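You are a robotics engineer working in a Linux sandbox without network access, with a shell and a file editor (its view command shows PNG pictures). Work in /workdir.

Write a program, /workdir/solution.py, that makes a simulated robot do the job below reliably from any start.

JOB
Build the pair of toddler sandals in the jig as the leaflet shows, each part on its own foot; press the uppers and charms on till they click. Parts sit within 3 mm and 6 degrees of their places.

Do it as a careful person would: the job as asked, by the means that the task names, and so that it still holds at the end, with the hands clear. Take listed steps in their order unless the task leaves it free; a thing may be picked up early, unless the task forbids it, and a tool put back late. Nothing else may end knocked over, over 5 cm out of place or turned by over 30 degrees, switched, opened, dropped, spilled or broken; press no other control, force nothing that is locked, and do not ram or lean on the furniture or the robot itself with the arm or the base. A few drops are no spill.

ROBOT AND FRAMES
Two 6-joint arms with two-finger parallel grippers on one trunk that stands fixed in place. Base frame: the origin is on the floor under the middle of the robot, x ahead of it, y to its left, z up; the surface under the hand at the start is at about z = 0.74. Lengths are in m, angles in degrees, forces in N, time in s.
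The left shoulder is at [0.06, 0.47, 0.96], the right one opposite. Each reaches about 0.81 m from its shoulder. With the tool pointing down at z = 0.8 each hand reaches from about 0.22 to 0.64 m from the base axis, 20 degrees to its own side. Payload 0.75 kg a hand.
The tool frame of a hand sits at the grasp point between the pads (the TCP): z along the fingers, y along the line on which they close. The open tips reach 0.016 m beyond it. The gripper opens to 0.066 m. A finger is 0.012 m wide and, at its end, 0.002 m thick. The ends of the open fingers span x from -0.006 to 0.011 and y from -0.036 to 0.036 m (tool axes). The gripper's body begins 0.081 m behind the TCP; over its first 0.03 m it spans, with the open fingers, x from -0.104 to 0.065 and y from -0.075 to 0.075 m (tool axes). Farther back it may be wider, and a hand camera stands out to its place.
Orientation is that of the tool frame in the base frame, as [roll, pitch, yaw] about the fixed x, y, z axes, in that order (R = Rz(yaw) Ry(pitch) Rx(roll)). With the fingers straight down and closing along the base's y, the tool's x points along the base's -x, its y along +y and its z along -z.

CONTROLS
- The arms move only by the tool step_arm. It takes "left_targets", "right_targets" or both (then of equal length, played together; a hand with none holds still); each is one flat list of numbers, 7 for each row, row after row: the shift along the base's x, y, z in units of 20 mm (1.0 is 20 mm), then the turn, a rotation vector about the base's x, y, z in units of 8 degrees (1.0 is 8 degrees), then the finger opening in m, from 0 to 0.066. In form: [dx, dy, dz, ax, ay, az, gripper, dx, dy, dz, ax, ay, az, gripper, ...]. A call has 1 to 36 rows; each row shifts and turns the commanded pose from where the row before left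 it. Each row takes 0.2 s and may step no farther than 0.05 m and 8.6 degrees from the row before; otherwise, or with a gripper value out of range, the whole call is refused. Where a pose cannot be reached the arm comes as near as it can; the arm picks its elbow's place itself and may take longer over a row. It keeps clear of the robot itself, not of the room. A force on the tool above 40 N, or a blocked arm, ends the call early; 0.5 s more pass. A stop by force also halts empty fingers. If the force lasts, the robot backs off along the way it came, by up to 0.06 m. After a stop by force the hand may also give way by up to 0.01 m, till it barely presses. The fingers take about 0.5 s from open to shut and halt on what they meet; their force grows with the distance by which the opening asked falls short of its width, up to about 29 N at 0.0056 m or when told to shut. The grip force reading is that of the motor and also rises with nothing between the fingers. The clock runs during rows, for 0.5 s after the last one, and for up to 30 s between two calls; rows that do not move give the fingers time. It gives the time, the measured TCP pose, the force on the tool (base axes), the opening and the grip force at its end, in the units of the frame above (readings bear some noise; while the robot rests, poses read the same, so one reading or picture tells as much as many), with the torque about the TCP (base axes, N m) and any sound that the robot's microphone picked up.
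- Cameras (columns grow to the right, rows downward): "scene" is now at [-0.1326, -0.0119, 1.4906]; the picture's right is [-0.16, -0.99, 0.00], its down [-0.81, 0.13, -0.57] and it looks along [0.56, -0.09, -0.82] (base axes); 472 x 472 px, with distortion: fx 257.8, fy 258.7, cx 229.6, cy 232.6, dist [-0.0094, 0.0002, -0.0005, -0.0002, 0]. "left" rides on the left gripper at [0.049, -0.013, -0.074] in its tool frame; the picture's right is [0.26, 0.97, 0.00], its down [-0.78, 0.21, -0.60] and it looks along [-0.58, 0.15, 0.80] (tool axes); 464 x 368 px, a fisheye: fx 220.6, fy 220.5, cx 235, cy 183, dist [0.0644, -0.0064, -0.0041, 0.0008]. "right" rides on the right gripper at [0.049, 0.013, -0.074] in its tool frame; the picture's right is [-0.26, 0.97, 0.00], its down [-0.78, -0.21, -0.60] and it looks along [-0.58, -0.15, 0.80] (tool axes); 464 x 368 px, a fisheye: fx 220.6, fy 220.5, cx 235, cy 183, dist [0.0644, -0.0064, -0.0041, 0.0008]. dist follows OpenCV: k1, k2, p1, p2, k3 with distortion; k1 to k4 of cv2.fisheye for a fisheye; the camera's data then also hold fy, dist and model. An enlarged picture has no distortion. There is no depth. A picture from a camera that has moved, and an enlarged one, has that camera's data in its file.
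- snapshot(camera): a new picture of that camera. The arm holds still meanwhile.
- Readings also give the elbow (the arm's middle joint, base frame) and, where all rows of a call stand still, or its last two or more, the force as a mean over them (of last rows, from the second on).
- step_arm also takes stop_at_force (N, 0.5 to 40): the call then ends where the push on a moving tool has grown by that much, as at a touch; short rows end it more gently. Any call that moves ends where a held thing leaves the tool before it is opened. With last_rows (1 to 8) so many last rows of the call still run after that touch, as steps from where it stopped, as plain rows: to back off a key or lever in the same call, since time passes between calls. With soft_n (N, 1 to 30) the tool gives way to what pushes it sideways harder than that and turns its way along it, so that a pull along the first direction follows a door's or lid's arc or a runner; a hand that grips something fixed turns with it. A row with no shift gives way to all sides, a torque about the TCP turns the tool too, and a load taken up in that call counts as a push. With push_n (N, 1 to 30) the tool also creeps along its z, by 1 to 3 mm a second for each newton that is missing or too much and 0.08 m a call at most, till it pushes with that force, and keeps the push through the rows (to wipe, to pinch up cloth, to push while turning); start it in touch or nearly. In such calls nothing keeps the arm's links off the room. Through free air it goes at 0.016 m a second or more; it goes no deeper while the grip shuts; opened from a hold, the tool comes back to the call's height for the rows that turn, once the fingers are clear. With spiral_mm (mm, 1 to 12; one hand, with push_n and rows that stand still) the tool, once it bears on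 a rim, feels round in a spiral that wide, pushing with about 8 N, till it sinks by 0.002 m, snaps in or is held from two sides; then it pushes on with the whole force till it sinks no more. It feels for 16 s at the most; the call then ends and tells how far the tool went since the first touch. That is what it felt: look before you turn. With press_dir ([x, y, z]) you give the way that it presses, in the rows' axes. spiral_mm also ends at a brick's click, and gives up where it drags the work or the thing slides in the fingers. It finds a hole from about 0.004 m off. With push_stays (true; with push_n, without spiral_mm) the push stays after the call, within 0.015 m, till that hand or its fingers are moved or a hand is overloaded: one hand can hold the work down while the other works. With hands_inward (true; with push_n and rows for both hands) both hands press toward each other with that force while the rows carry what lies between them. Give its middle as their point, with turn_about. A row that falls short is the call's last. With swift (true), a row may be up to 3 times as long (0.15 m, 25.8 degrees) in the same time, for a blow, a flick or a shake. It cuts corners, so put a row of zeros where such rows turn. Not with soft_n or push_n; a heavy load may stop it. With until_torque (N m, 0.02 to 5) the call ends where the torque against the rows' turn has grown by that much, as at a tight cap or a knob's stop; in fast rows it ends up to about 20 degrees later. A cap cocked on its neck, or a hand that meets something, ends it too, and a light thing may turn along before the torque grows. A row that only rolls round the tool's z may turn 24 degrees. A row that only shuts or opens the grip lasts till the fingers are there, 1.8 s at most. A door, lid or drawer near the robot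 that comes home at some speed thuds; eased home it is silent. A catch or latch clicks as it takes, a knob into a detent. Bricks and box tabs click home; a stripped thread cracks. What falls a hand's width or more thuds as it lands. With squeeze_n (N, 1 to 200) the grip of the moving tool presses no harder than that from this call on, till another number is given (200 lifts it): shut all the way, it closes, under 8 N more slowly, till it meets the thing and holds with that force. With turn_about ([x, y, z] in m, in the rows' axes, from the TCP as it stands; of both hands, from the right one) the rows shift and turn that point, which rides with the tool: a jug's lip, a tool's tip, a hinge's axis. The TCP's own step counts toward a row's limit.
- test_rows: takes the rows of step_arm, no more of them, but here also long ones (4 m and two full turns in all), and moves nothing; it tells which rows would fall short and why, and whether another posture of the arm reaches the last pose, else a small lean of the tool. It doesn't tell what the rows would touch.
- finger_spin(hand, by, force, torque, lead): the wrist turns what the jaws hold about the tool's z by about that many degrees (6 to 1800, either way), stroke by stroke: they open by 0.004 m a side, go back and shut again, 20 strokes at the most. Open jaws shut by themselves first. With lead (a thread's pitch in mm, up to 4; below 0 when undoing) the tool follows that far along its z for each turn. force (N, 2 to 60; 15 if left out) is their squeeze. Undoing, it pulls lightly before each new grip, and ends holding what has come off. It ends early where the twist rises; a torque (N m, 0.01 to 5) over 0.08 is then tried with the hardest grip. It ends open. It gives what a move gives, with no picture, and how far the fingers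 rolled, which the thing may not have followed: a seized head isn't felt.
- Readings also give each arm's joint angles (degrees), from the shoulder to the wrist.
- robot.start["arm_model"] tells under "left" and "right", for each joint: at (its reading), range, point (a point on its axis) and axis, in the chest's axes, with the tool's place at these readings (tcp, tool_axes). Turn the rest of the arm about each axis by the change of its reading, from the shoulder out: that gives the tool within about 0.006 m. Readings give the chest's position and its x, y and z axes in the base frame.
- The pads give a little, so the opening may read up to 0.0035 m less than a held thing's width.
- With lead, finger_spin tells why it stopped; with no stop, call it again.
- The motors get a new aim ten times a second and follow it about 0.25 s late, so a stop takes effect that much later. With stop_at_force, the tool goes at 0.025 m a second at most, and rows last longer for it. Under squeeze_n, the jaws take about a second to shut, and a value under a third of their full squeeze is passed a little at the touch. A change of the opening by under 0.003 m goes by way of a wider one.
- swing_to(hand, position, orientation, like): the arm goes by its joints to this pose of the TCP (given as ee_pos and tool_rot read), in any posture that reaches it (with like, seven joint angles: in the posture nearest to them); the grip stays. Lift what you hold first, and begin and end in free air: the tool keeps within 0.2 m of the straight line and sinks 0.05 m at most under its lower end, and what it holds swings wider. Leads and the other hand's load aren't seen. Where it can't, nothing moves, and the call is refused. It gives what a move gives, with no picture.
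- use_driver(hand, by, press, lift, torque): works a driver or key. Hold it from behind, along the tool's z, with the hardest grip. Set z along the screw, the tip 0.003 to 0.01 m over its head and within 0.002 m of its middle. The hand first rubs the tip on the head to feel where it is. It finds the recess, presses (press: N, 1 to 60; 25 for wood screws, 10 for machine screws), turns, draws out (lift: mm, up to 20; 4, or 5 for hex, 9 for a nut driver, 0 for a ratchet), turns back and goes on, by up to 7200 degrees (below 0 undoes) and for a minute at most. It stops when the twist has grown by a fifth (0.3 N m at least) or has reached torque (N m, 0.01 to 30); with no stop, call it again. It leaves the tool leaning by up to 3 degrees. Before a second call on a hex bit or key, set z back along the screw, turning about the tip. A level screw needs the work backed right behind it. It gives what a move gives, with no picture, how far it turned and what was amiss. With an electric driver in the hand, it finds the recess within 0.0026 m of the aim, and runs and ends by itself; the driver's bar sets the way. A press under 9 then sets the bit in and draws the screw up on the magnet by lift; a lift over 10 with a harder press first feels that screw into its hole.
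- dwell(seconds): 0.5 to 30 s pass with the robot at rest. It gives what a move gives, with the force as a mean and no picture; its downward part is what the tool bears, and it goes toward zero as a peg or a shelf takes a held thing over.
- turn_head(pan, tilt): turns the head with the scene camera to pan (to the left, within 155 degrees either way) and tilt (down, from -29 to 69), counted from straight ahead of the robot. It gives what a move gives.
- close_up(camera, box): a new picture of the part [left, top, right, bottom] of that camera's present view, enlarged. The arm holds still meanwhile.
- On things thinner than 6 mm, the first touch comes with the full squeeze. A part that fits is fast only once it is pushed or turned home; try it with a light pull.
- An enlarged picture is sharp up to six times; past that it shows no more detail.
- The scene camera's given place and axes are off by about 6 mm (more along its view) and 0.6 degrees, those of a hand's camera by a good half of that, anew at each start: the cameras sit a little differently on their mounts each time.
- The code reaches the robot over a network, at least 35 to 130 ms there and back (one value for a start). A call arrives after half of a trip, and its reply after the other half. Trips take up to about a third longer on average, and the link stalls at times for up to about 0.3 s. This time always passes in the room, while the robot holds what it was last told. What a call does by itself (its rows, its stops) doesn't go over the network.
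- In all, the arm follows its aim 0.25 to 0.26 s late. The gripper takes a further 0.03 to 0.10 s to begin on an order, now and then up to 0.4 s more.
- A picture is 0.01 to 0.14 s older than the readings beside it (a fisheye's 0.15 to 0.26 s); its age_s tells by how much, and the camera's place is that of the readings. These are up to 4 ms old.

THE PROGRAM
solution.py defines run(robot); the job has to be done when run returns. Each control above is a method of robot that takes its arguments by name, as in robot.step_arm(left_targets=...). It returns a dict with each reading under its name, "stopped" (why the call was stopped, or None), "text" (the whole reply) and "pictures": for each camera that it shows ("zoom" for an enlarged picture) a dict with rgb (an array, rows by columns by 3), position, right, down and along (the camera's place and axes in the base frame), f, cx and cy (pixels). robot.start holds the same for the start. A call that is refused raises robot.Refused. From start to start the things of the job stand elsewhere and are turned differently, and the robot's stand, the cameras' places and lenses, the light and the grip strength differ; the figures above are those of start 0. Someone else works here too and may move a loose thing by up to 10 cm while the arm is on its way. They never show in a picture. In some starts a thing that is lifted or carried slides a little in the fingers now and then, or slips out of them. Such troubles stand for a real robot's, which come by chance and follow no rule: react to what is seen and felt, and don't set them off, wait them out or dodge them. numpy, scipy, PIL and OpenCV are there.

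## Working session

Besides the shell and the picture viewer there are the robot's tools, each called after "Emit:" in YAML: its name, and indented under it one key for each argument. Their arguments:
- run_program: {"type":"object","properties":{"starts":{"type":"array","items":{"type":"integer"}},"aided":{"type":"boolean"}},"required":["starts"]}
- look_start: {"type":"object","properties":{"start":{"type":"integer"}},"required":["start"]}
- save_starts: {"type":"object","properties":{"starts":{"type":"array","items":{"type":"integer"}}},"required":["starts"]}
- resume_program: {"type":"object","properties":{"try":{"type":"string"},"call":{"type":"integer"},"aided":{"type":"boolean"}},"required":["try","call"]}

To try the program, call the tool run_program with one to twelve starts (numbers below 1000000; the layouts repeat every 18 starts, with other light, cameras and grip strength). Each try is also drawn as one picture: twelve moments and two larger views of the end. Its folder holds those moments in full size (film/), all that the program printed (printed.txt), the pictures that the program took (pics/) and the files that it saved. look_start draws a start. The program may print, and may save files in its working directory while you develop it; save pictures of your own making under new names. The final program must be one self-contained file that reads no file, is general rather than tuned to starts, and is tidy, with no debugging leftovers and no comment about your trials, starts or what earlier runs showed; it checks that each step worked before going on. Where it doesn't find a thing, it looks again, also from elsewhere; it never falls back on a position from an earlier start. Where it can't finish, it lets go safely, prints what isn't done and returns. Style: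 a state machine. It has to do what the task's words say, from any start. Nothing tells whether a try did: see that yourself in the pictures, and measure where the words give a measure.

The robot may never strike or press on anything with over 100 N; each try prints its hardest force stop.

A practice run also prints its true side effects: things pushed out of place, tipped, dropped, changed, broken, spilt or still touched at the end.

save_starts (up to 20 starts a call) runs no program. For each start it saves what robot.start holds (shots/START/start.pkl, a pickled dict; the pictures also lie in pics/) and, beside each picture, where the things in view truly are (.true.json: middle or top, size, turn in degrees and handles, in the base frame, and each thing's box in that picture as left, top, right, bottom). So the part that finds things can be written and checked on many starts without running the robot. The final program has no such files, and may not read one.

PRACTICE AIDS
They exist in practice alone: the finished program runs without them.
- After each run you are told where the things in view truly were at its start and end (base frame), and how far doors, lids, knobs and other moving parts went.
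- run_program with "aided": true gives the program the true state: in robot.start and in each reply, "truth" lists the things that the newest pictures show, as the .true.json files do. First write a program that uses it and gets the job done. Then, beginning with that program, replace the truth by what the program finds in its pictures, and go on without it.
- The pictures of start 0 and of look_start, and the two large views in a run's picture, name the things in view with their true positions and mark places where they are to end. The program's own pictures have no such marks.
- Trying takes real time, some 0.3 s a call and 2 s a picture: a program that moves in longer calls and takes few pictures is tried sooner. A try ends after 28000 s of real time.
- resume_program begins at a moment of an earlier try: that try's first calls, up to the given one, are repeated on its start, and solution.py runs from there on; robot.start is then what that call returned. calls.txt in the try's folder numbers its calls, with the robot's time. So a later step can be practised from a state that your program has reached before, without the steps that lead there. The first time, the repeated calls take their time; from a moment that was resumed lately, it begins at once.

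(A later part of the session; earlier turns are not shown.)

View /workdir/runs/024_start8/film.png

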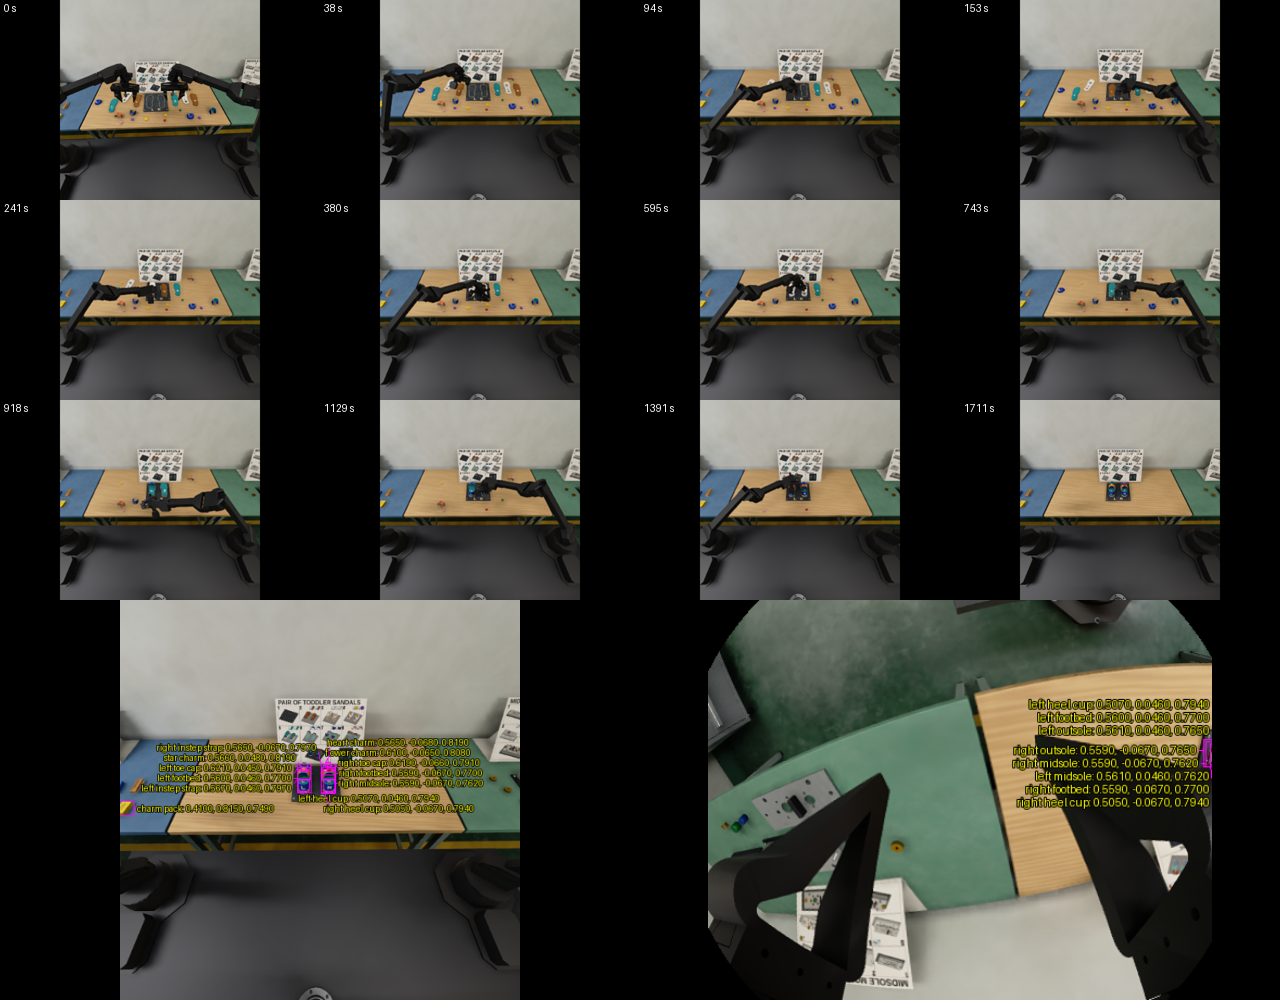

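```bash
cd /workdir; ls; ls src dev runs | head -100; wc -l src/*; cat dev/mk.py dev/harness.py dev/order.py
```

```text
dev
pics
runs
shots
solution.py
src
start0
dev:
base.py
bundle.py
data.py
ed.py
exp1.py
exp10.py
exp2.py
exp3.py
exp4.py
exp5.py
exp6.py
exp7.py
exp8.py
exp9.py
fingerfit.py
harness.py
lay
lib.py
lk.py
mk.py
mont.py
order.py
params_b2.json
plot.py
runbundle.py
runbundle2.py
src_bak1
src_bak2
src_bak3
src_bak4
st.py
survey.py
t_cush.py
t_cush2.py
t_cush3.py
t_fric.py
t_look.py
t_plan.py
t_rim.py
t_survey.py
t_survey2.py
vc.py
vl.py

runs:
002_start0
003_start0
003_start1
003_start2
003_start3
003_start4
003_start5
003_start6
003_start7
003_start8
004_start0
005_start0
006_start0
007_start0
007_start1
007_start2
008_start10
008_start11
008_start12
008_start13
008_start14
008_start15
008_start16
008_start17
008_start9
009_start0
010_start0
011_start0
012_start0
012_start1
012_start2
012_start3
013_start0
013_start2
013_start3
013_start9
014_start0
014_start1
014_start3
014_start6
015_start0
015_start1
015_start3
015_start6
016_start6
017_start6
018_start3
019_start3
020_start2
020_start4
020_start5
020_start7
021_start3
022_start3
    99 src/10_geometry.py
   109 src/20_mesh.py
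   182 src/30_shapes.py
   316 src/40_vision.py
   209 src/45_find.py
    50 src/50_kinematics.py
   226 src/60_bench.py
   241 src/70_arm.py
   365 src/80_plan.py
   587 src/90_job.py
     0 src/params.json
  2384 total
import sys,glob,json,numpy as np
# usage: mk.py upto extra files or =code lines...
upto=int(sys.argv[1])
txt=''.join(open(f).read() for f in sorted(glob.glob('/workdir/src/[0-9]*.py')) if int(f.split('/')[-1][:2])<=upto)
P=json.load(open('/workdir/src/params.json'))
txt=txt.replace('#PARAMS','S = {k: np.array(v, float) for k, v in '+repr(P)+'.items()}')
for f in sys.argv[2:]: txt+='\n\n'+(f[1:]+'\n' if f[0]=='=' else open(f).read())
open('/workdir/solution.py','w').write(txt)
compile(txt,'solution.py','exec')
import pickle, glob, os, sys, traceback
np.set_printoptions(precision=2,suppress=True,linewidth=220)
MOVES=[]
cv2.setNumThreads(1)
TNAME={'instep strap':'strap'}
def _kind(name):
    if name.endswith('cushion'): return name,None
    if 'charm' in name: return next((c for c in CHARMS if c in name),name),None
    if name.split()[0] not in ('left','right'): return name,None
    k=name.split(' ',1)[1]; return TNAME.get(k,k),name[0].upper()
class Spy:
    def __init__(s,robot): s._r=robot; s.calls=0; s.start=robot.start; s.Refused=robot.Refused; s.time=robot.start['time']; s.truth=None; s.keys=set(robot.start); s.trail=[]
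    def __getattr__(s,name):
        f=getattr(s._r,name)
        def g(**k):
            s.calls+=1; r=f(**k); s.time=r.get('time',s.time)
            if r.get('truth') is not None and r.get('pictures'): s.truth=r['truth']
            new={k for k in set(r)-s.keys if 'times' not in k and 'joints allow' not in k and 'mean' not in k and k!='taken'}
            if new: print('NEW KEYS',{n:str(r[n])[:100] for n in new}); s.keys|=new
            for l in r.get('text','').split('\n'):
                if any(w in l for w in ('click','sound','heard','thud','slip')): print(f'   [{s.calls}] TEXT',l[:200])
            if r.get('stopped'): print(f'   [{s.calls}] STOP',r['stopped'])
            return r
        return g
class DevJob(Job):
    nlook=0
    def log(s,*a): print(f'[{s.spy.calls} {s.spy.time:.0f}s {time.time()-s.t0:.0f}r]',*a,flush=True)
    def off(s,D):
        d=untwist(D); return np.r_[d[:3]/MM,np.degrees(d[3:])]
    def true_of(s,p,T):
        tr=s.spy.truth
        if not tr: return None
        if isinstance(tr,dict): tr=tr.get('things',tr)
        c=[t for t in tr if _kind(t['name'])[0]==p.kind and _kind(t['name'])[1] in (None,p.foot)]
        if not c: return None
        m=apply(T,p.mesh.middle); return min(c,key=lambda t:np.linalg.norm(np.array(t['centre'])-m))
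    def vs_truth(s,p,T):
        t=s.true_of(p,T)
        if t is None: return ''
        m=apply(T,p.mesh.middle)
        return f"true-est {(np.array(t['centre'])-m)/MM} yaw {wrap(t['yaw']-yaw_of(T),KINDS[p.kind][1]):.1f} tilt {t['tilt']}"
    def log_look(s,arm,pictures,expected,eye,bodies,subject,blur):
        msg=f"look#{s.nlook} {arm.hand} blur {blur:.1f} d {s.off(inverse(expected[0])@eye)} "+' '.join(f"{p.foot}{p.kind[:4]}:{b.support:.2f}/{b.seen}" for p,b in bodies.items() if b.seen>10 and p is not subject)
        if subject in bodies:
            b=bodies[subject]
            if b.carried: msg+=f"\n      held {b.support:.2f}/{b.seen} moved {s.off(inverse(arm.hold)@b.T)} {s.vs_truth(subject,eye@b.T)}"
            else: msg+=f"\n      focus {b.support:.2f}/{b.seen} moved {s.off(inverse(subject.T)@b.T)} {s.vs_truth(subject,b.T)}"
        s.log(msg)
        D=dict(pics=[{k:v for k,v in p.__dict__.items() if k not in('rgb','_maps')} for p in pictures],expected=expected,eye=eye,q=arm.q,hand=arm.hand,width=arm.width,truth=s.spy.truth,
               parts=[(p.kind,p.foot,p.shape,p.state,p.T,b.T,b.doubt) for p,b in bodies.items() if not b.carried],focus=subject and not arm.held and (subject.kind,subject.foot),
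               held=arm.held and (arm.held.shape,arm.hold,bodies[arm.held].T,bodies[arm.held].doubt),calls=s.spy.calls)
        os.makedirs('looks',exist_ok=True); pickle.dump(D,open(f'looks/{s.nlook:03d}.pkl','wb')); s.nlook+=1
    def log_scout(s,picture,eye,point,body):
        s.log('scouted',point,body and (round(body.score,2),round(body.support,2),body.askew,round(tilt_of(body.T)),body.middle()),body and s.vs_truth(s.part,body.T))
        os.makedirs('scouts',exist_ok=True); s.nscout+=1
        pickle.dump(dict(pic={k:v for k,v in picture.__dict__.items() if k not in('rgb','_maps')},eye=eye,point=point,T=body and body.T,shape=s.part.shape,width=s.arm.width,truth=s.spy.truth,known=[(p.kind,p.foot,p.state,p.T) for p in s.bench.known()],table=s.bench.table,leaflet=s.bench.leaflet),open(f'scouts/{s.nscout:03d}.pkl','wb'))
    nscout=0
    PLAIN=(np.ndarray,int,float,str,bool,type(None),np.floating,np.integer,np.bool_)
    def dump(s):
        pl=lambda o:{k:v for k,v in o.__dict__.items() if isinstance(v,s.PLAIN)}
        b=s.bench
        D=dict(time=s.spy.time,calls=s.spy.calls,job={k:v for k,v in pl(s).items() if k!='t0'},bench=pl(b),view={k:v for k,v in b.view.__dict__.items() if k!='_maps'},parts=[pl(p) for p in [b.jig]+b.parts],arms=[pl(a) for a in s.arms],
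               pos=[a.reply[a.hand+'_ee_pos'] for a in s.arms],arm=s.arm and s.arm.hand)
        os.makedirs('states',exist_ok=True); pickle.dump(D,open(f'states/{s.spy.calls:04d}.pkl','wb')); pickle.dump(MOVES,open('moves.pkl','wb'))
    def restore(s,start):
        best=None
        for f in sorted(glob.glob('/workdir/runs/*/states/*.pkl'),key=os.path.getmtime)[::-1][:400]:
            D=pickle.load(open(f,'rb'))
            e=abs(D['time']-start['time'])/1000+min(np.linalg.norm(np.subtract(p,start[h+'_ee_pos'])) for p,h in zip(D['pos'],SIDES) if h==(D['arm'] or 'left'))
            if best is None or e<best[0]-1e-9: best=(e,f,D)
        e,f,D=best; print('RESTORE',f,e); b=s.bench
        s.__dict__.update(D['job']); b.__dict__.update(D['bench']); b.view=Picture.__new__(Picture); b.view.__dict__.update(D['view'],_maps={})
        b.jig.__dict__.update(D['parts'][0])
        for d in D['parts'][1:]: b.part(d['kind'],d['foot']).__dict__.update(d)
        if int(f.split('/')[3][:3])<=20:
            for p in b.parts:
                if p.T is not None and p.kind=='toe cap': p.T=p.T@pose(np.array([-0.3*(1 if p.foot=='L' else -1),-2.4,0])*MM)
        for a,d in zip(s.arms,D['arms']): a.__dict__.update(d); a.take(start)
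        s.ear.holding=len(b.fastened())
        s.spy.calls=D['calls']; s.arm=next((a for a in s.arms if a.hand==D['arm']),None)
    def choose(s):
        s.dump()
        if STOP_AFTER and s.bench.part(*STOP_AFTER).state=='placed': return s.finish
        if ORDER: s.bench.parts=sorted(s.bench.parts,key=lambda p:ORDER(p,s))
        if s.spy.time>LIMIT or s.mishaps>5: print('HARD STOP'); return None
        return Job.choose(s)
LIMIT=2300; STOP_AFTER=None; ORDER=None
def run(robot):
    spy=Spy(robot)
    if robot.start['time']>0.5: spy.start=dict(robot.start,pictures=pickle.load(open('/workdir/shots/0/start.pkl','rb'))['pictures'])
    job=DevJob(spy); job.spy=spy; job.t0=time.time()
    out=sys.stdout; sys.stdout=open('log.txt','w',buffering=1)
    try:
        if robot.start['time']>0.5:
            job.restore(robot.start); job.prepare=job.choose
        job.run()
    except Exception: traceback.print_exc(file=sys.stdout); traceback.print_exc(file=out,limit=-3)
    sys.stdout=out; print(open('log.txt').read().strip().split('\n')[-1][:300])
    pickle.dump(MOVES,open('moves.pkl','wb'))
def ORDER(p,s):
    if not hasattr(s,'first'):
        b=s.bench; far=b.part('footbed','L').T[0,3]>0.68
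        s.first='L' if far else 'R'
    return (p.foot!=s.first,(STEPS+tuple(CHARMS)).index(p.kind))
_choose=DevJob.choose
def _c(s):
    if hasattr(s,'first') and all(p.state=='placed' for p in s.bench.parts if p.foot==s.first): s.dump(); return s.finish
    return _choose(s)
DevJob.choose=_c
```

```bash
cd /workdir; cat src/90_job.py
```

```text
# ---------------------------------------------------------------- the job

HOVER = 0.06
# how far above the pose at which it is let go a part meets the pins, pegs, stud or rim that it has to pass
MOUTH = {'outsole': 0.009, 'midsole': 0.0228, 'footbed': 0.0148, **dict.fromkeys(UPPERS, 0.0068),
         **dict.fromkeys(CHARMS, 0.005), **dict.fromkeys(CUSHIONS, 0.0026)}
MOST_TRIES, MOST_MISHAPS = 24, 20


def hold_doubt(part, hold):
    """How far a picture may correct the pose of a part between the fingers. A small one hardly shows its depth and tilt."""
    if part.small:
        return np.diag(spread(2, 0.1, 0.1, 1.5 if part.kind == 'ball cushion' else 15) ** 2)
    axes = block_diag(hold[:3, :3].T, hold[:3, :3].T)
    return axes @ np.diag(np.r_[3 * MM, 0.7 * MM, 2 * MM, np.radians([1.5, 3, 2 if part.kind in SOLES else 6])] ** 2) @ axes.T


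def parking(arm):
    return pose((0.26, 0.62 * arm.side, 1.05), turn('y', 180))


class Job:
    """The state machine. Each state is a method that returns the next one, or None at the end."""

    def __init__(self, robot):
        self.robot, self.bench, self.ear = robot, Bench(robot), Ear()
        self.arms = [Arm(robot, hand, self.ear) for hand in SIDES]
        self.part = self.leg = self.arm = None
        self.spots = []  # where a lost part is still to be looked for
        self.nudge = None  # the way that a cushion still has to go
        self.pressed_again = []
        self.mishaps, self.unsure = 0, False

    def run(self):
        state = self.prepare
        while state:
            try:
                state = state()
            except (Mishap, self.robot.Refused) as mishap:
                print('stopped:', mishap)
                self.mishaps += 1
                state = self.recover if self.mishaps < MOST_MISHAPS else self.give_up if self.mishaps < MOST_MISHAPS + 3 else None
        undone = [p.name for p in self.bench.parts if p.state != 'placed']
        if self.unsure:
            undone.append('a part that popped may not have clicked again')
        print('not done: ' + ', '.join(undone) if undone else 'both sandals are built')

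    # -- seeing

    def look(self, arm, focus=None, close=False):
        """Places the hand among the things round it by a picture, and finds how it holds its load.

        Gives the closest picture that it took, and the hand's pose."""
        view = arm.snapshot()
        expected = eye, _, doubt = arm.expect()
        parts = [p for p in self.bench.known() if p is self.bench.jig or np.linalg.norm(p.middle() - eye[:3, 3]) < 0.2 + p.mesh.radius]
        bodies = {p: Body(p.mesh, p.T, p.doubt(p is focus)) for p in parts}
        if arm.held:
            bodies[arm.held] = Body(arm.held.mesh, arm.hold, arm.hold_doubt, carried=True)
        subject = arm.held or focus
        scene = [*bodies.values(), arm.fingers()]
        sigma = np.sqrt(np.diag(doubt))
        blur = 220 * (sigma[:3].max() / 0.15 + sigma[3:].max())
        if blur > 3.5:
            eye = aim(view, eye, [Body(b.mesh, b.T, carried=b.carried, mute=b.carried) for b in scene], int(min(3 * blur, 70)))
        eye, covariance = fit([view], eye, doubt, scene, (14, 9, 6, 4, 2.5) if blur > 3.5 else (7, 4, 2.5))
        pictures = [view]
        if subject in bodies:
            body = bodies[subject]
            if close or subject.small:
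                middle = apply(eye, body.middle()) if body.carried else body.middle()
                pictures.append(arm.zoom(view, eye, middle, min(subject.mesh.radius + 0.016, 0.07)))
            others = [Body(b.mesh, b.T, carried=b.carried, mute=True) for b in scene if b is not body]
            searched = True
            if body.carried and body.support < 0.55:
                refind_held(pictures, eye, body, others)
            elif subject.state == 'loose' and subject.kind not in SOLES and (not subject.examined or body.support < 0.55):
                subject = self.examine(pictures[-1], eye, subject, bodies, others)
            else:
                searched = False
            if searched or len(pictures) > 1:
                eye, covariance = fit(pictures, eye, doubt, scene, (10, 7, 4, 2.5))
        self.log_look(arm, pictures, expected, eye, bodies, subject, blur)  #LOG
        if subject not in bodies or bodies[subject].carried or bodies[subject].support > 0.4:
            arm.learn(expected, eye, covariance)
        for part, body in bodies.items():
            part.support = body.support
            if body.support > 0.4 and body.carried:
                arm.hold = body.T
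            elif body.support > 0.4:
                part.T = body.T
        return pictures[-1], eye

    def examine(self, picture, eye, part, bodies, others):
        """Tells afresh from close by how a part lies and which foot it is for; gives the part that it turns out to be."""
        body = bodies[part]
        twins = [part] + [p for p in self.bench.known() if p.kind == part.kind and p.shape != part.shape and not (p.examined or part.fallen)]
        terrain = Terrain(self.bench, without=part) if part.fallen else None
        found = {p: identify(picture, eye, *p.shape, body.middle(), 0.012, others, terrain) for p in twins}
        best = max(twins, key=lambda p: found[p].score + 0.03 * (p is part) if found[p] else 0)
        self.log('examine', part.name, {p.name: b and (round(b.score, 2), b.askew, round(tilt_of(b.T))) for p, b in found.items()}, found[best] and self.off(inverse(part.T) @ found[best].T))  #LOG
        if found[best] is None or found[best].support < 0.4:
            return part
        if best is not part:
            part.T = best.T
            bodies.pop(best, None)
            bodies[best] = bodies.pop(part)
        best.T, best.askew, best.examined = found[best].T, found[best].askew, True
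        if best.fallen and best.kind in CHARMS and tilt_of(best.T) < 45 and face_down(picture, eye, best.T):
            best.T = best.T @ pose(UP * THICK * MM, turn('y', 180))
        body.__init__(best.mesh, best.T, best.doubt(True))
        return best

    # -- moving

    def travel(self, arm, T):
        """Takes a hand through free air, in an arc that clears what stands on the table; gently where it carries a part."""
        terrain = Terrain(self.bench)
        hand = np.r_[HAND_BODY, fingers_at(arm.opening)[::5]]
        if arm.held:
            hand = np.r_[hand, apply(arm.hold, arm.held.mesh.cloud(4 * MM)[0])]
        start, end = arm.q, arm.joints_for(T)
        if not np.isfinite(end).all():
            raise Mishap('a pose is out of reach')
        n = int(max(np.abs(end - start) / ((5, 5, 5, 10, 10, 12) if arm.held else (9, 9, 9, 16, 16, 18)))) + 3
        shares = np.linspace(0, 1, n + 1)
        shares = (shares + (1 - np.cos(np.pi * shares)) / 2) / 2
        direct = start + shares[:, None] * (end - start)
        tools = np.array([tool_at(arm.side, q) for q in direct])
        offset = (1 - shares)[:, None] * (arm.tool() - tools[0])[:3, 3] + shares[:, None] * (T - tools[-1])[:3, 3]
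        best, room = direct, -np.inf
        for back, rise in [(0, 0), (0, 0.02), (0, 0.05), (0.04, 0.02), (0.04, 0.06), (0, 0.1), (0.09, 0.04), (0.09, 0.1), (0.15, 0.1)]:
            arc = tools.copy()
            arc[:, :3, 3] += np.sqrt(np.abs(np.sin(np.pi * shares)))[:, None] * (-back, 0, rise)
            path = joints_at(arm.side, arc)
            if ((path > LOWEST - 4) & (path < HIGHEST + 2.5)).all():
                clear = terrain.headroom(hand @ arc[:, :3, :3].transpose(0, 2, 1) + (arc[:, :3, 3] + offset)[:, None], 12)
                if clear[1:-1].min() > room:
                    best, room = path, clear[1:-1].min()
                if room > min(clear[0], clear[-1], 0.03) - 0.002:
                    break
        if room < 0.02:  #LOG
            self.log('travel', arm.hand, n, 'room', round(room, 3), back, rise)  #LOG
        arm.lag = np.zeros(6)
        arm.follow([*best[1:], end], swift=True)

    def park(self, arm):
        if not arm.parked:
            self.arm = arm
            if not arm.held:
                arm.opening = WIDEST
            self.travel(arm, parking(arm))
            arm.parked = True

    def use(self, arm):
        for other in self.arms:
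            if other is not arm:
                self.park(other)
        self.arm, arm.parked = arm, False

    def reach(self, plan, opening):
        """Brings a hand over a planned touch; tells whether there is one."""
        if plan:
            arm, tool, _ = plan
            self.use(arm)
            arm.opening = opening
            self.travel(arm, above(tool, HOVER))
        return bool(plan)

    def peek(self, point):
        """Brings a hand's camera over a point; tells whether one can get there."""
        spots = [(np.r_[point[:2], TABLE + 0.055] - (back, 0, 0), 40 * back) for back in (0, 0.04, 0.08)]
        return self.reach(plan_touch(self.bench, self.arms, spots), WIDEST)

    # -- keeping track

    def target(self):
        """The tool's pose at which the part in the hand is where this leg ends."""
        goal = self.leg.goal
        if self.leg.final:
            goal = min(self.bench.seats(self.part), key=lambda T: gap(T, self.leg.goal)[1])
        return goal @ inverse(self.arm.hold)

    def height(self):
        """How far the hand is above the end of this leg."""
        return self.arm.over(self.target())

    def held_as_planned(self):
        if self.arm.width < 0.5 * self.leg.grasp.width:
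            raise Mishap('the hand is empty')
        distance, angle = gap(self.leg.grasp.T, inverse(self.arm.hold))
        return distance < 0.004 and angle < 7

    def gone_in(self):
        mouth = MOUTH[self.part.kind]
        return self.ear.clicked or self.height() < mouth - min(0.003, 0.7 * mouth)

    def all_fast(self):
        """Tells whether the part in the hand has clicked, and nothing has come undone."""
        return self.ear.clicked and self.ear.holding > len(self.bench.fastened())

    def come_undone(self):
        """After a pop that no snap has made good: the next fastened part to press again, the nearest first."""
        fastened = self.bench.fastened()
        if self.ear.holding < len(fastened):
            suspects = [p for p in fastened if p not in self.pressed_again]
            if suspects:
                near = (self.pressed_again or [self.part])[0].last_seen
                self.pressed_again.append(min(suspects, key=lambda p: np.linalg.norm((p.T[:3, 3] - near)[:2]) + 0.01 * p.small))
                return self.pressed_again[-1]
            self.unsure = True
        self.ear.holding, self.pressed_again = len(fastened), []
        return None

    def unhand(self):
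        """Notes that the part has left the hand where this leg ends."""
        part, arm = self.part, self.arm
        T = self.target() @ arm.hold
        part.T, part.state = (self.bench.seat_near(part, T), 'placed') if self.leg.final else (T, 'loose')
        part.fallen = part.askew = not self.leg.final and (part.askew or not self.leg.upright())
        part.examined, part.last_seen, arm.held = not part.fallen, part.T[:3, 3], None

    # -- states: getting ready

    def prepare(self):
        for arm in self.arms:
            self.arm = arm
            arm.swing(pose((0.33, 0.40 * arm.side, 0.93), turn('y', 180)))
            arm.calibrate()
            arm.opening = WIDEST
            arm.swing(parking(arm))
            arm.parked = True
        return self.survey

    def survey(self):
        views = (0, 52), (0, 42), (15, 58), (-15, 58)
        return self.orient if any(self.bench.survey(pan, tilt) for pan, tilt in views) else None

    def orient(self):
        """Each hand looks at the jig, to learn how far its readings are off."""
        for arm in self.arms:
            self.use(arm)
            x, y = self.bench.jig.T[:2, 3]
            for height, heading in ((0.16, -25), (0.11, -60)):
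                R = turn('z', 180 + heading * arm.side) @ turn('y', 200)
                self.travel(arm, pose((x - 0.05, y * 0.5 + 0.1 * arm.side, TABLE + height), R))
                self.look(arm)
        return self.choose

    def choose(self):
        """Takes up the leaflet's next step and plans the first leg of its part's way."""
        self.part = part = self.come_undone() or next((p for p in self.bench.parts if p.state != 'placed'), None)
        if part is None or part.state == 'loose' and part.tries >= MOST_TRIES:
            return self.finish
        part.tries += 1
        if part.T is None:
            return self.search
        part.last_seen = part.middle()
        if tilt_of(part.T) > (8 if part.small else 30):
            self.leg = plan_righting(self.bench, self.arms, part)
        else:
            self.leg = Route(self.bench, self.arms, part).first_leg()
        self.log('CHOOSE', part.name, self.leg and self.leg.route)  #LOG
        if self.leg is None:
            return self.drag if part.state == 'loose' and part.kind not in UPPERS else self.lose
        return self.approach

    # -- states: finding a part again

    def lose(self):
        """The part isn't where or as it was thought to be. When that happens again, it may have fallen."""
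        part = self.part
        if part.state == 'placed':
            return self.choose
        part.misses += 1
        part.T, part.fallen = None, part.fallen or part.misses > 1
        return self.search

    def search(self):
        bench, part = self.bench, self.part
        for arm in self.arms:
            self.park(arm)
        tiles = bench.tiles()
        bench.refresh(tiles)
        self.log('SEARCH missing', [p.name for p in self.bench.parts if p.T is None])  #LOG
        if part is None or part.T is not None:
            return self.choose
        self.spots = [point for tile, _ in tiles for point in bench.traces(tile, bench.eye, part)]
        self.spots += [part.last_seen] * (part.last_seen is not None)
        if part.misses > 2 or not self.spots:
            self.spots += [np.array([x, y, TABLE]) for y in np.linspace(-0.5, 0.5, 6) for x in (0.32, 0.55)]
        part.misses += 1
        return self.scout

    def scout(self):
        """Looks from close by for a part that may have fallen over, or onto something."""
        bench, part = self.bench, self.part
        if not self.spots:
            return self.choose
        self.log('SCOUT', part.name, self.spots[0], len(self.spots))  #LOG
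        if not self.peek(self.spots.pop(0)):
            return self.scout
        arm, radius = self.arm, part.mesh.radius
        view, eye = self.look(arm)
        for point in bench.traces(view, eye, part):
            picture = view if part.kind in SOLES else arm.zoom(view, eye, point, 1.7 * radius + 0.015)
            others = bench.screens(point, 2 * radius + 0.04) + [arm.fingers()]
            body = identify(picture, eye, *part.shape, point, 0.01 + 0.7 * radius, others, Terrain(bench))
            self.log_scout(picture, eye, point, body)  #LOG
            if body and body.score > 0.7:
                part.T, part.askew, part.fallen, part.examined = body.T, body.askew, True, False
                return self.choose
        return self.scout

    def drag(self):
        """Draws a flat part that no grasp reaches nearer, under the shut fingertips."""
        part, plan = self.part, plan_drag(self.bench, self.arms, self.part)
        planned = part.T
        if self.reach(plan, 0.008):
            arm, tool, pull = plan
            self.look(arm, part)
            if part.support > 0.4 and gap(planned, part.T)[0] < 0.008:
                self.stroke(part.T @ inverse(planned) @ tool, pull)
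                arm.rise(HOVER)
        part.T = None
        return self.search

    def stroke(self, tool, pull):
        arm = self.arm
        arm.line(above(tool, 0.01))
        arm.lower(tool, 0.005)
        arm.press(5)
        self.log('stroke', arm.force, (arm.tool() - tool)[:3, 3] / MM, pull)  #LOG
        arm.rub(arm.tool(), np.linspace(0, 1, 16)[1:, None] * pull, 5)
        self.log('stroked', arm.force, (arm.tool() - tool)[:3, 3] / MM)  #LOG

    # -- states: picking up

    def approach(self):
        part, leg = self.part, self.leg
        self.use(leg.arm)
        arm, planned = self.arm, part.T
        arm.opening = leg.wide
        self.travel(arm, above(part.T @ leg.grasp.T, HOVER))
        self.look(arm, part)
        distance, angle = gap(planned, part.T)
        if distance > 0.008 or angle > 8:
            return self.choose
        return self.grasp if part.support > 0.4 else self.lose

    def grasp(self):
        part, leg, arm = self.part, self.leg, self.arm
        height, planned = 0.022 if part.kind in UPPERS else 0.012, part.T
        arm.line(above(part.T @ leg.grasp.T, height))
        self.look(arm, part)
        distance, angle = gap(planned, part.T)
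        if part.support < 0.4 or distance > 0.008 or angle > 20:
            arm.rise(HOVER - height)
            return self.lose if part.support < 0.4 else self.choose
        tool = part.T @ leg.grasp.T
        if arm.miss(above(tool, height)) > 1.2 * MM:
            arm.settle(above(tool, height), 1.2 * MM)
        arm.settle(tool, 1.2 * MM)
        self.log('at grasp', self.off(inverse(tool) @ arm.tool()), arm.force)  #LOG
        arm.hold = inverse(arm.tool()) @ part.T
        arm.grip(0)
        self.log('gripped', arm.width, round(leg.grasp.width, 4), arm.reply[arm.hand + '_grasp_force'])  #LOG
        if abs(arm.width - leg.grasp.width) > min(0.004, 0.75 * leg.grasp.width):
            arm.grip(leg.wide)
            arm.rise(HOVER)
            return self.lose
        self.ear.clicked = part.state == 'placed'
        arm.held, part.state, arm.hold_doubt = part, 'held', hold_doubt(part, arm.hold)
        if self.ear.clicked:
            return self.press
        arm.rise(HOVER)
        return self.carry

    # -- states: putting down

    def carry(self):
        arm = self.arm
        self.travel(arm, above(self.target(), HOVER))
        self.look(arm)
        if not self.held_as_planned():
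            return self.replan
        return self.align if self.leg.final else self.set_down

    def replan(self):
        """The part has shifted in the fingers or doesn't go home: plans its way anew, or puts it back."""
        part, arm = self.part, self.arm
        part.tries += 1
        grasp = Grasp(inverse(arm.hold), arm.width)
        leg = Route(self.bench, self.arms, part, (arm, grasp)).first_leg() if part.tries < MOST_TRIES and self.leg.upright() else None
        self.leg = leg or Leg(arm, grasp, WIDEST, arm.width + 0.008, part.T if self.leg.final else self.leg.goal, False)
        self.log('REPLAN', leg and leg.route)  #LOG
        return self.carry if part.tries < MOST_TRIES + 4 else self.give_up

    def set_down(self):
        arm, target = self.arm, self.target()
        arm.line(above(target, 0.008))
        if self.height() < 0.012:
            arm.line(target, step=0.004)
        self.log('set down', (arm.tool() - target)[:3, 3] / MM, arm.force)  #LOG
        if self.height() < 0.006 or not self.leg.upright():
            return self.release
        arm.rise(HOVER)
        self.park(arm)
        self.bench.refresh(self.bench.tiles())
        self.use(arm)
        return self.replan

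    def align(self):
        arm, mouth = self.arm, MOUTH[self.part.kind]
        arm.line(above(self.target(), mouth + 0.004))
        self.look(arm, close=True)
        if not self.held_as_planned():
            arm.rise(HOVER)
            return self.replan
        arm.settle(above(self.target(), mouth + 0.002), 0.7 * MM)
        return self.insert

    def insert(self):
        """Lowers the part past what it has to pass, and feels for the way where it doesn't go in."""
        arm, kind = self.arm, self.part.kind
        mouth = MOUTH[kind]
        for radius in (0, 2 * MM, 3.2 * MM):
            target = self.target()
            if kind in CUSHIONS and not radius:  # its hole is too shallow to tell by feel that it missed
                arm.line(above(target, mouth - MM), step=0.003)
                continue
            if radius:
                arm.wiggle(target, radius, 3.5, until=None if kind in CUSHIONS else self.gone_in)
                self.log('wiggled', (arm.tool() - above(target, mouth))[:3, 3] / MM, arm.force, self.ear.clicked)  #LOG
                if self.gone_in() and kind not in CUSHIONS:
                    found = shifted(target, 0.6 * (arm.tool() - target)[:3, 3] * (1, 1, 0))
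                    arm.hold = inverse(found) @ target @ arm.hold
            if not self.ear.clicked:
                arm.line(above(self.target(), max(mouth - 0.006, -0.002)), step=0.003)
                self.log('probed', (arm.tool() - above(target, mouth))[:3, 3] / MM, arm.force, self.ear.clicked)  #LOG
            if self.gone_in():
                return self.press if kind in CLICKING else self.lay
        return self.back_off

    def lay(self):
        """Takes a sole or a cushion the rest of the way down."""
        arm, target = self.arm, self.target()
        arm.lower(target, 0.009)
        self.log('lowered', (arm.tool() - target)[:3, 3] / MM, arm.force)  #LOG
        if self.part.kind in SOLES:
            arm.press(6)
            if self.height() > 0.002:
                arm.wiggle(target, 1.5 * MM, 6, until=lambda: self.height() < 0.0015)
            self.log('press 6', (arm.tool() - target)[:3, 3] / MM, arm.force)  #LOG
            if self.height() > 0.007:
                return self.back_off
            arm.press(2)
        return self.release

    def press(self):
        """Presses an upper or a charm on, harder and harder, till it clicks."""
        arm, target = self.arm, self.target()
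        for force in (5, 10, 16, 22):
            if force == 16 and not self.ear.clicked:
                arm.wiggle(target, 1.5 * MM, 7, until=lambda: self.ear.clicked)
            if not self.all_fast():
                arm.press(force)
                self.log('press', force, (arm.tool() - target)[:3, 3] / MM, arm.force, arm.width, self.ear.clicked, self.ear.holding)  #LOG
        if not self.ear.clicked:
            return self.back_off
        # an upper that has popped under its charm clicks again when the opening fingers come down on it
        arm.press(12 if self.part.kind in CHARMS and not self.all_fast() else 4)
        return self.release

    def back_off(self):
        """The part doesn't go home: lifts it off for a new look, and the second time for another hold."""
        arm, part, leg = self.arm, self.part, self.leg
        part.tries += 1
        leg.failures += 1
        self.log('BACK OFF', leg.failures)  #LOG
        arm.line(above(self.target(), HOVER), step=0.008)
        if leg.failures < 2:
            return self.carry
        part.shunned.append((arm, leg.grasp))
        return self.replan

    def release(self):
        self.unhand()
        self.arm.grip(self.leg.ajar)
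        self.arm.rise(HOVER)
        return self.inspect

    # -- states: checking

    def inspect(self):
        """Looks at the part that was let go. One that isn't home counts as loose again."""
        part = self.part
        if self.arm.parked and not self.peek(part.middle()):
            part.state = 'loose'
            return self.lose
        seat = part.T
        picture, eye = self.look(self.arm, part, close=True)
        off = inverse(seat) @ part.T
        self.log('INSPECT', part.name, part.state, self.off(off), round(part.support, 2), self.ear.clicked, self.ear.holding)  #LOG
        if part.state == 'loose':
            return self.choose if part.support > 0.4 else self.lose
        if part.kind in CUSHIONS:
            seat = self.bench.seat_near(part, seat)
            hole, rim, side = overlap(picture, eye, part.kind, seat)
            self.log('overlap', round(hole, 2), round(rim, 2), side)  #LOG
            if hole > 0.4 and rim > 0.04 and part.faults < 3:
                part.T, self.nudge = seat, -0.004 * side
                return self.tamp
            home, off = hole > 0.4, np.eye(4)
        elif part.kind in SOLES:
            shift = apply(off, part.mesh.vertices) - part.mesh.vertices
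            home = part.support > 0.5 and max(shift[:, 2].max(), np.linalg.norm(shift[:, :2].mean(0))) < (3.5 + 0.5 * part.faults) * MM
        else:
            home = self.ear.clicked
        if home:
            part.T, part.fallen, part.askew = seat @ flat(*off[:2, 3], 0, yaw_of(off)), False, False
            return self.choose
        part.faults += 1
        part.state, part.fallen, part.T, self.spots = 'loose', True, None, [part.last_seen]
        return self.scout

    def tamp(self):
        """Rubs a cushion that has caught on the rim into its hole."""
        part = self.part
        part.faults += 1
        plan = plan_touch(self.bench, self.arms, [(apply(part.T, UP * THICK * MM) - self.nudge, 0)])
        if self.reach(plan, 0.008):
            arm, tool, _ = plan
            self.look(arm)
            self.stroke(tool, self.nudge)
            arm.wiggle(shifted(tool, self.nudge), 2.5 * MM, 5)
            arm.rise(HOVER)
            self.peek(part.middle())
        return self.inspect

    # -- states: endings

    def recover(self):
        """After a stop: rises, parks and finds out what became of the part."""
        arm, part = self.arm, self.part
        if self.bench.jig.T is None:
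            return self.prepare
        stop, placed = arm.tool(), bool(arm.held) and self.ear.clicked
        if placed:  # lifting it would pull the sandal out of the jig
            self.unhand()
            arm.grip(self.leg.ajar)
        arm.send([above(arm.command, height) for height in np.linspace(0.01, HOVER, 6)])
        if arm.held and arm.width < 0.5 * self.leg.grasp.width:
            placed = self.leg.final and np.linalg.norm((stop - self.target())[:2, 3]) < 0.006
            self.unhand()
            if not placed:
                part.state, part.fallen, part.T, part.last_seen = 'loose', True, None, stop[:3, 3]
        arm.parked = False
        self.park(arm)
        arm.swing(parking(arm))
        if not arm.held:
            return self.inspect if placed else self.search
        self.bench.refresh(self.bench.tiles())
        self.use(arm)
        return self.replan

    def give_up(self):
        """Lowers what the hand still holds onto whatever is under it, and lets go."""
        arm = self.arm
        if arm.held:
            room = Terrain(self.bench).headroom(apply(arm.tool() @ arm.hold, arm.held.mesh.vertices), 1)
            arm.lower(above(arm.tool(), -room), 0.01)
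            arm.grip(arm.width + 0.01)
            arm.held = None
            arm.rise(HOVER)
        return self.finish

    def finish(self):
        for arm in self.arms:
            self.park(arm)
        return None


def run(robot):
    Job(robot).run()
```

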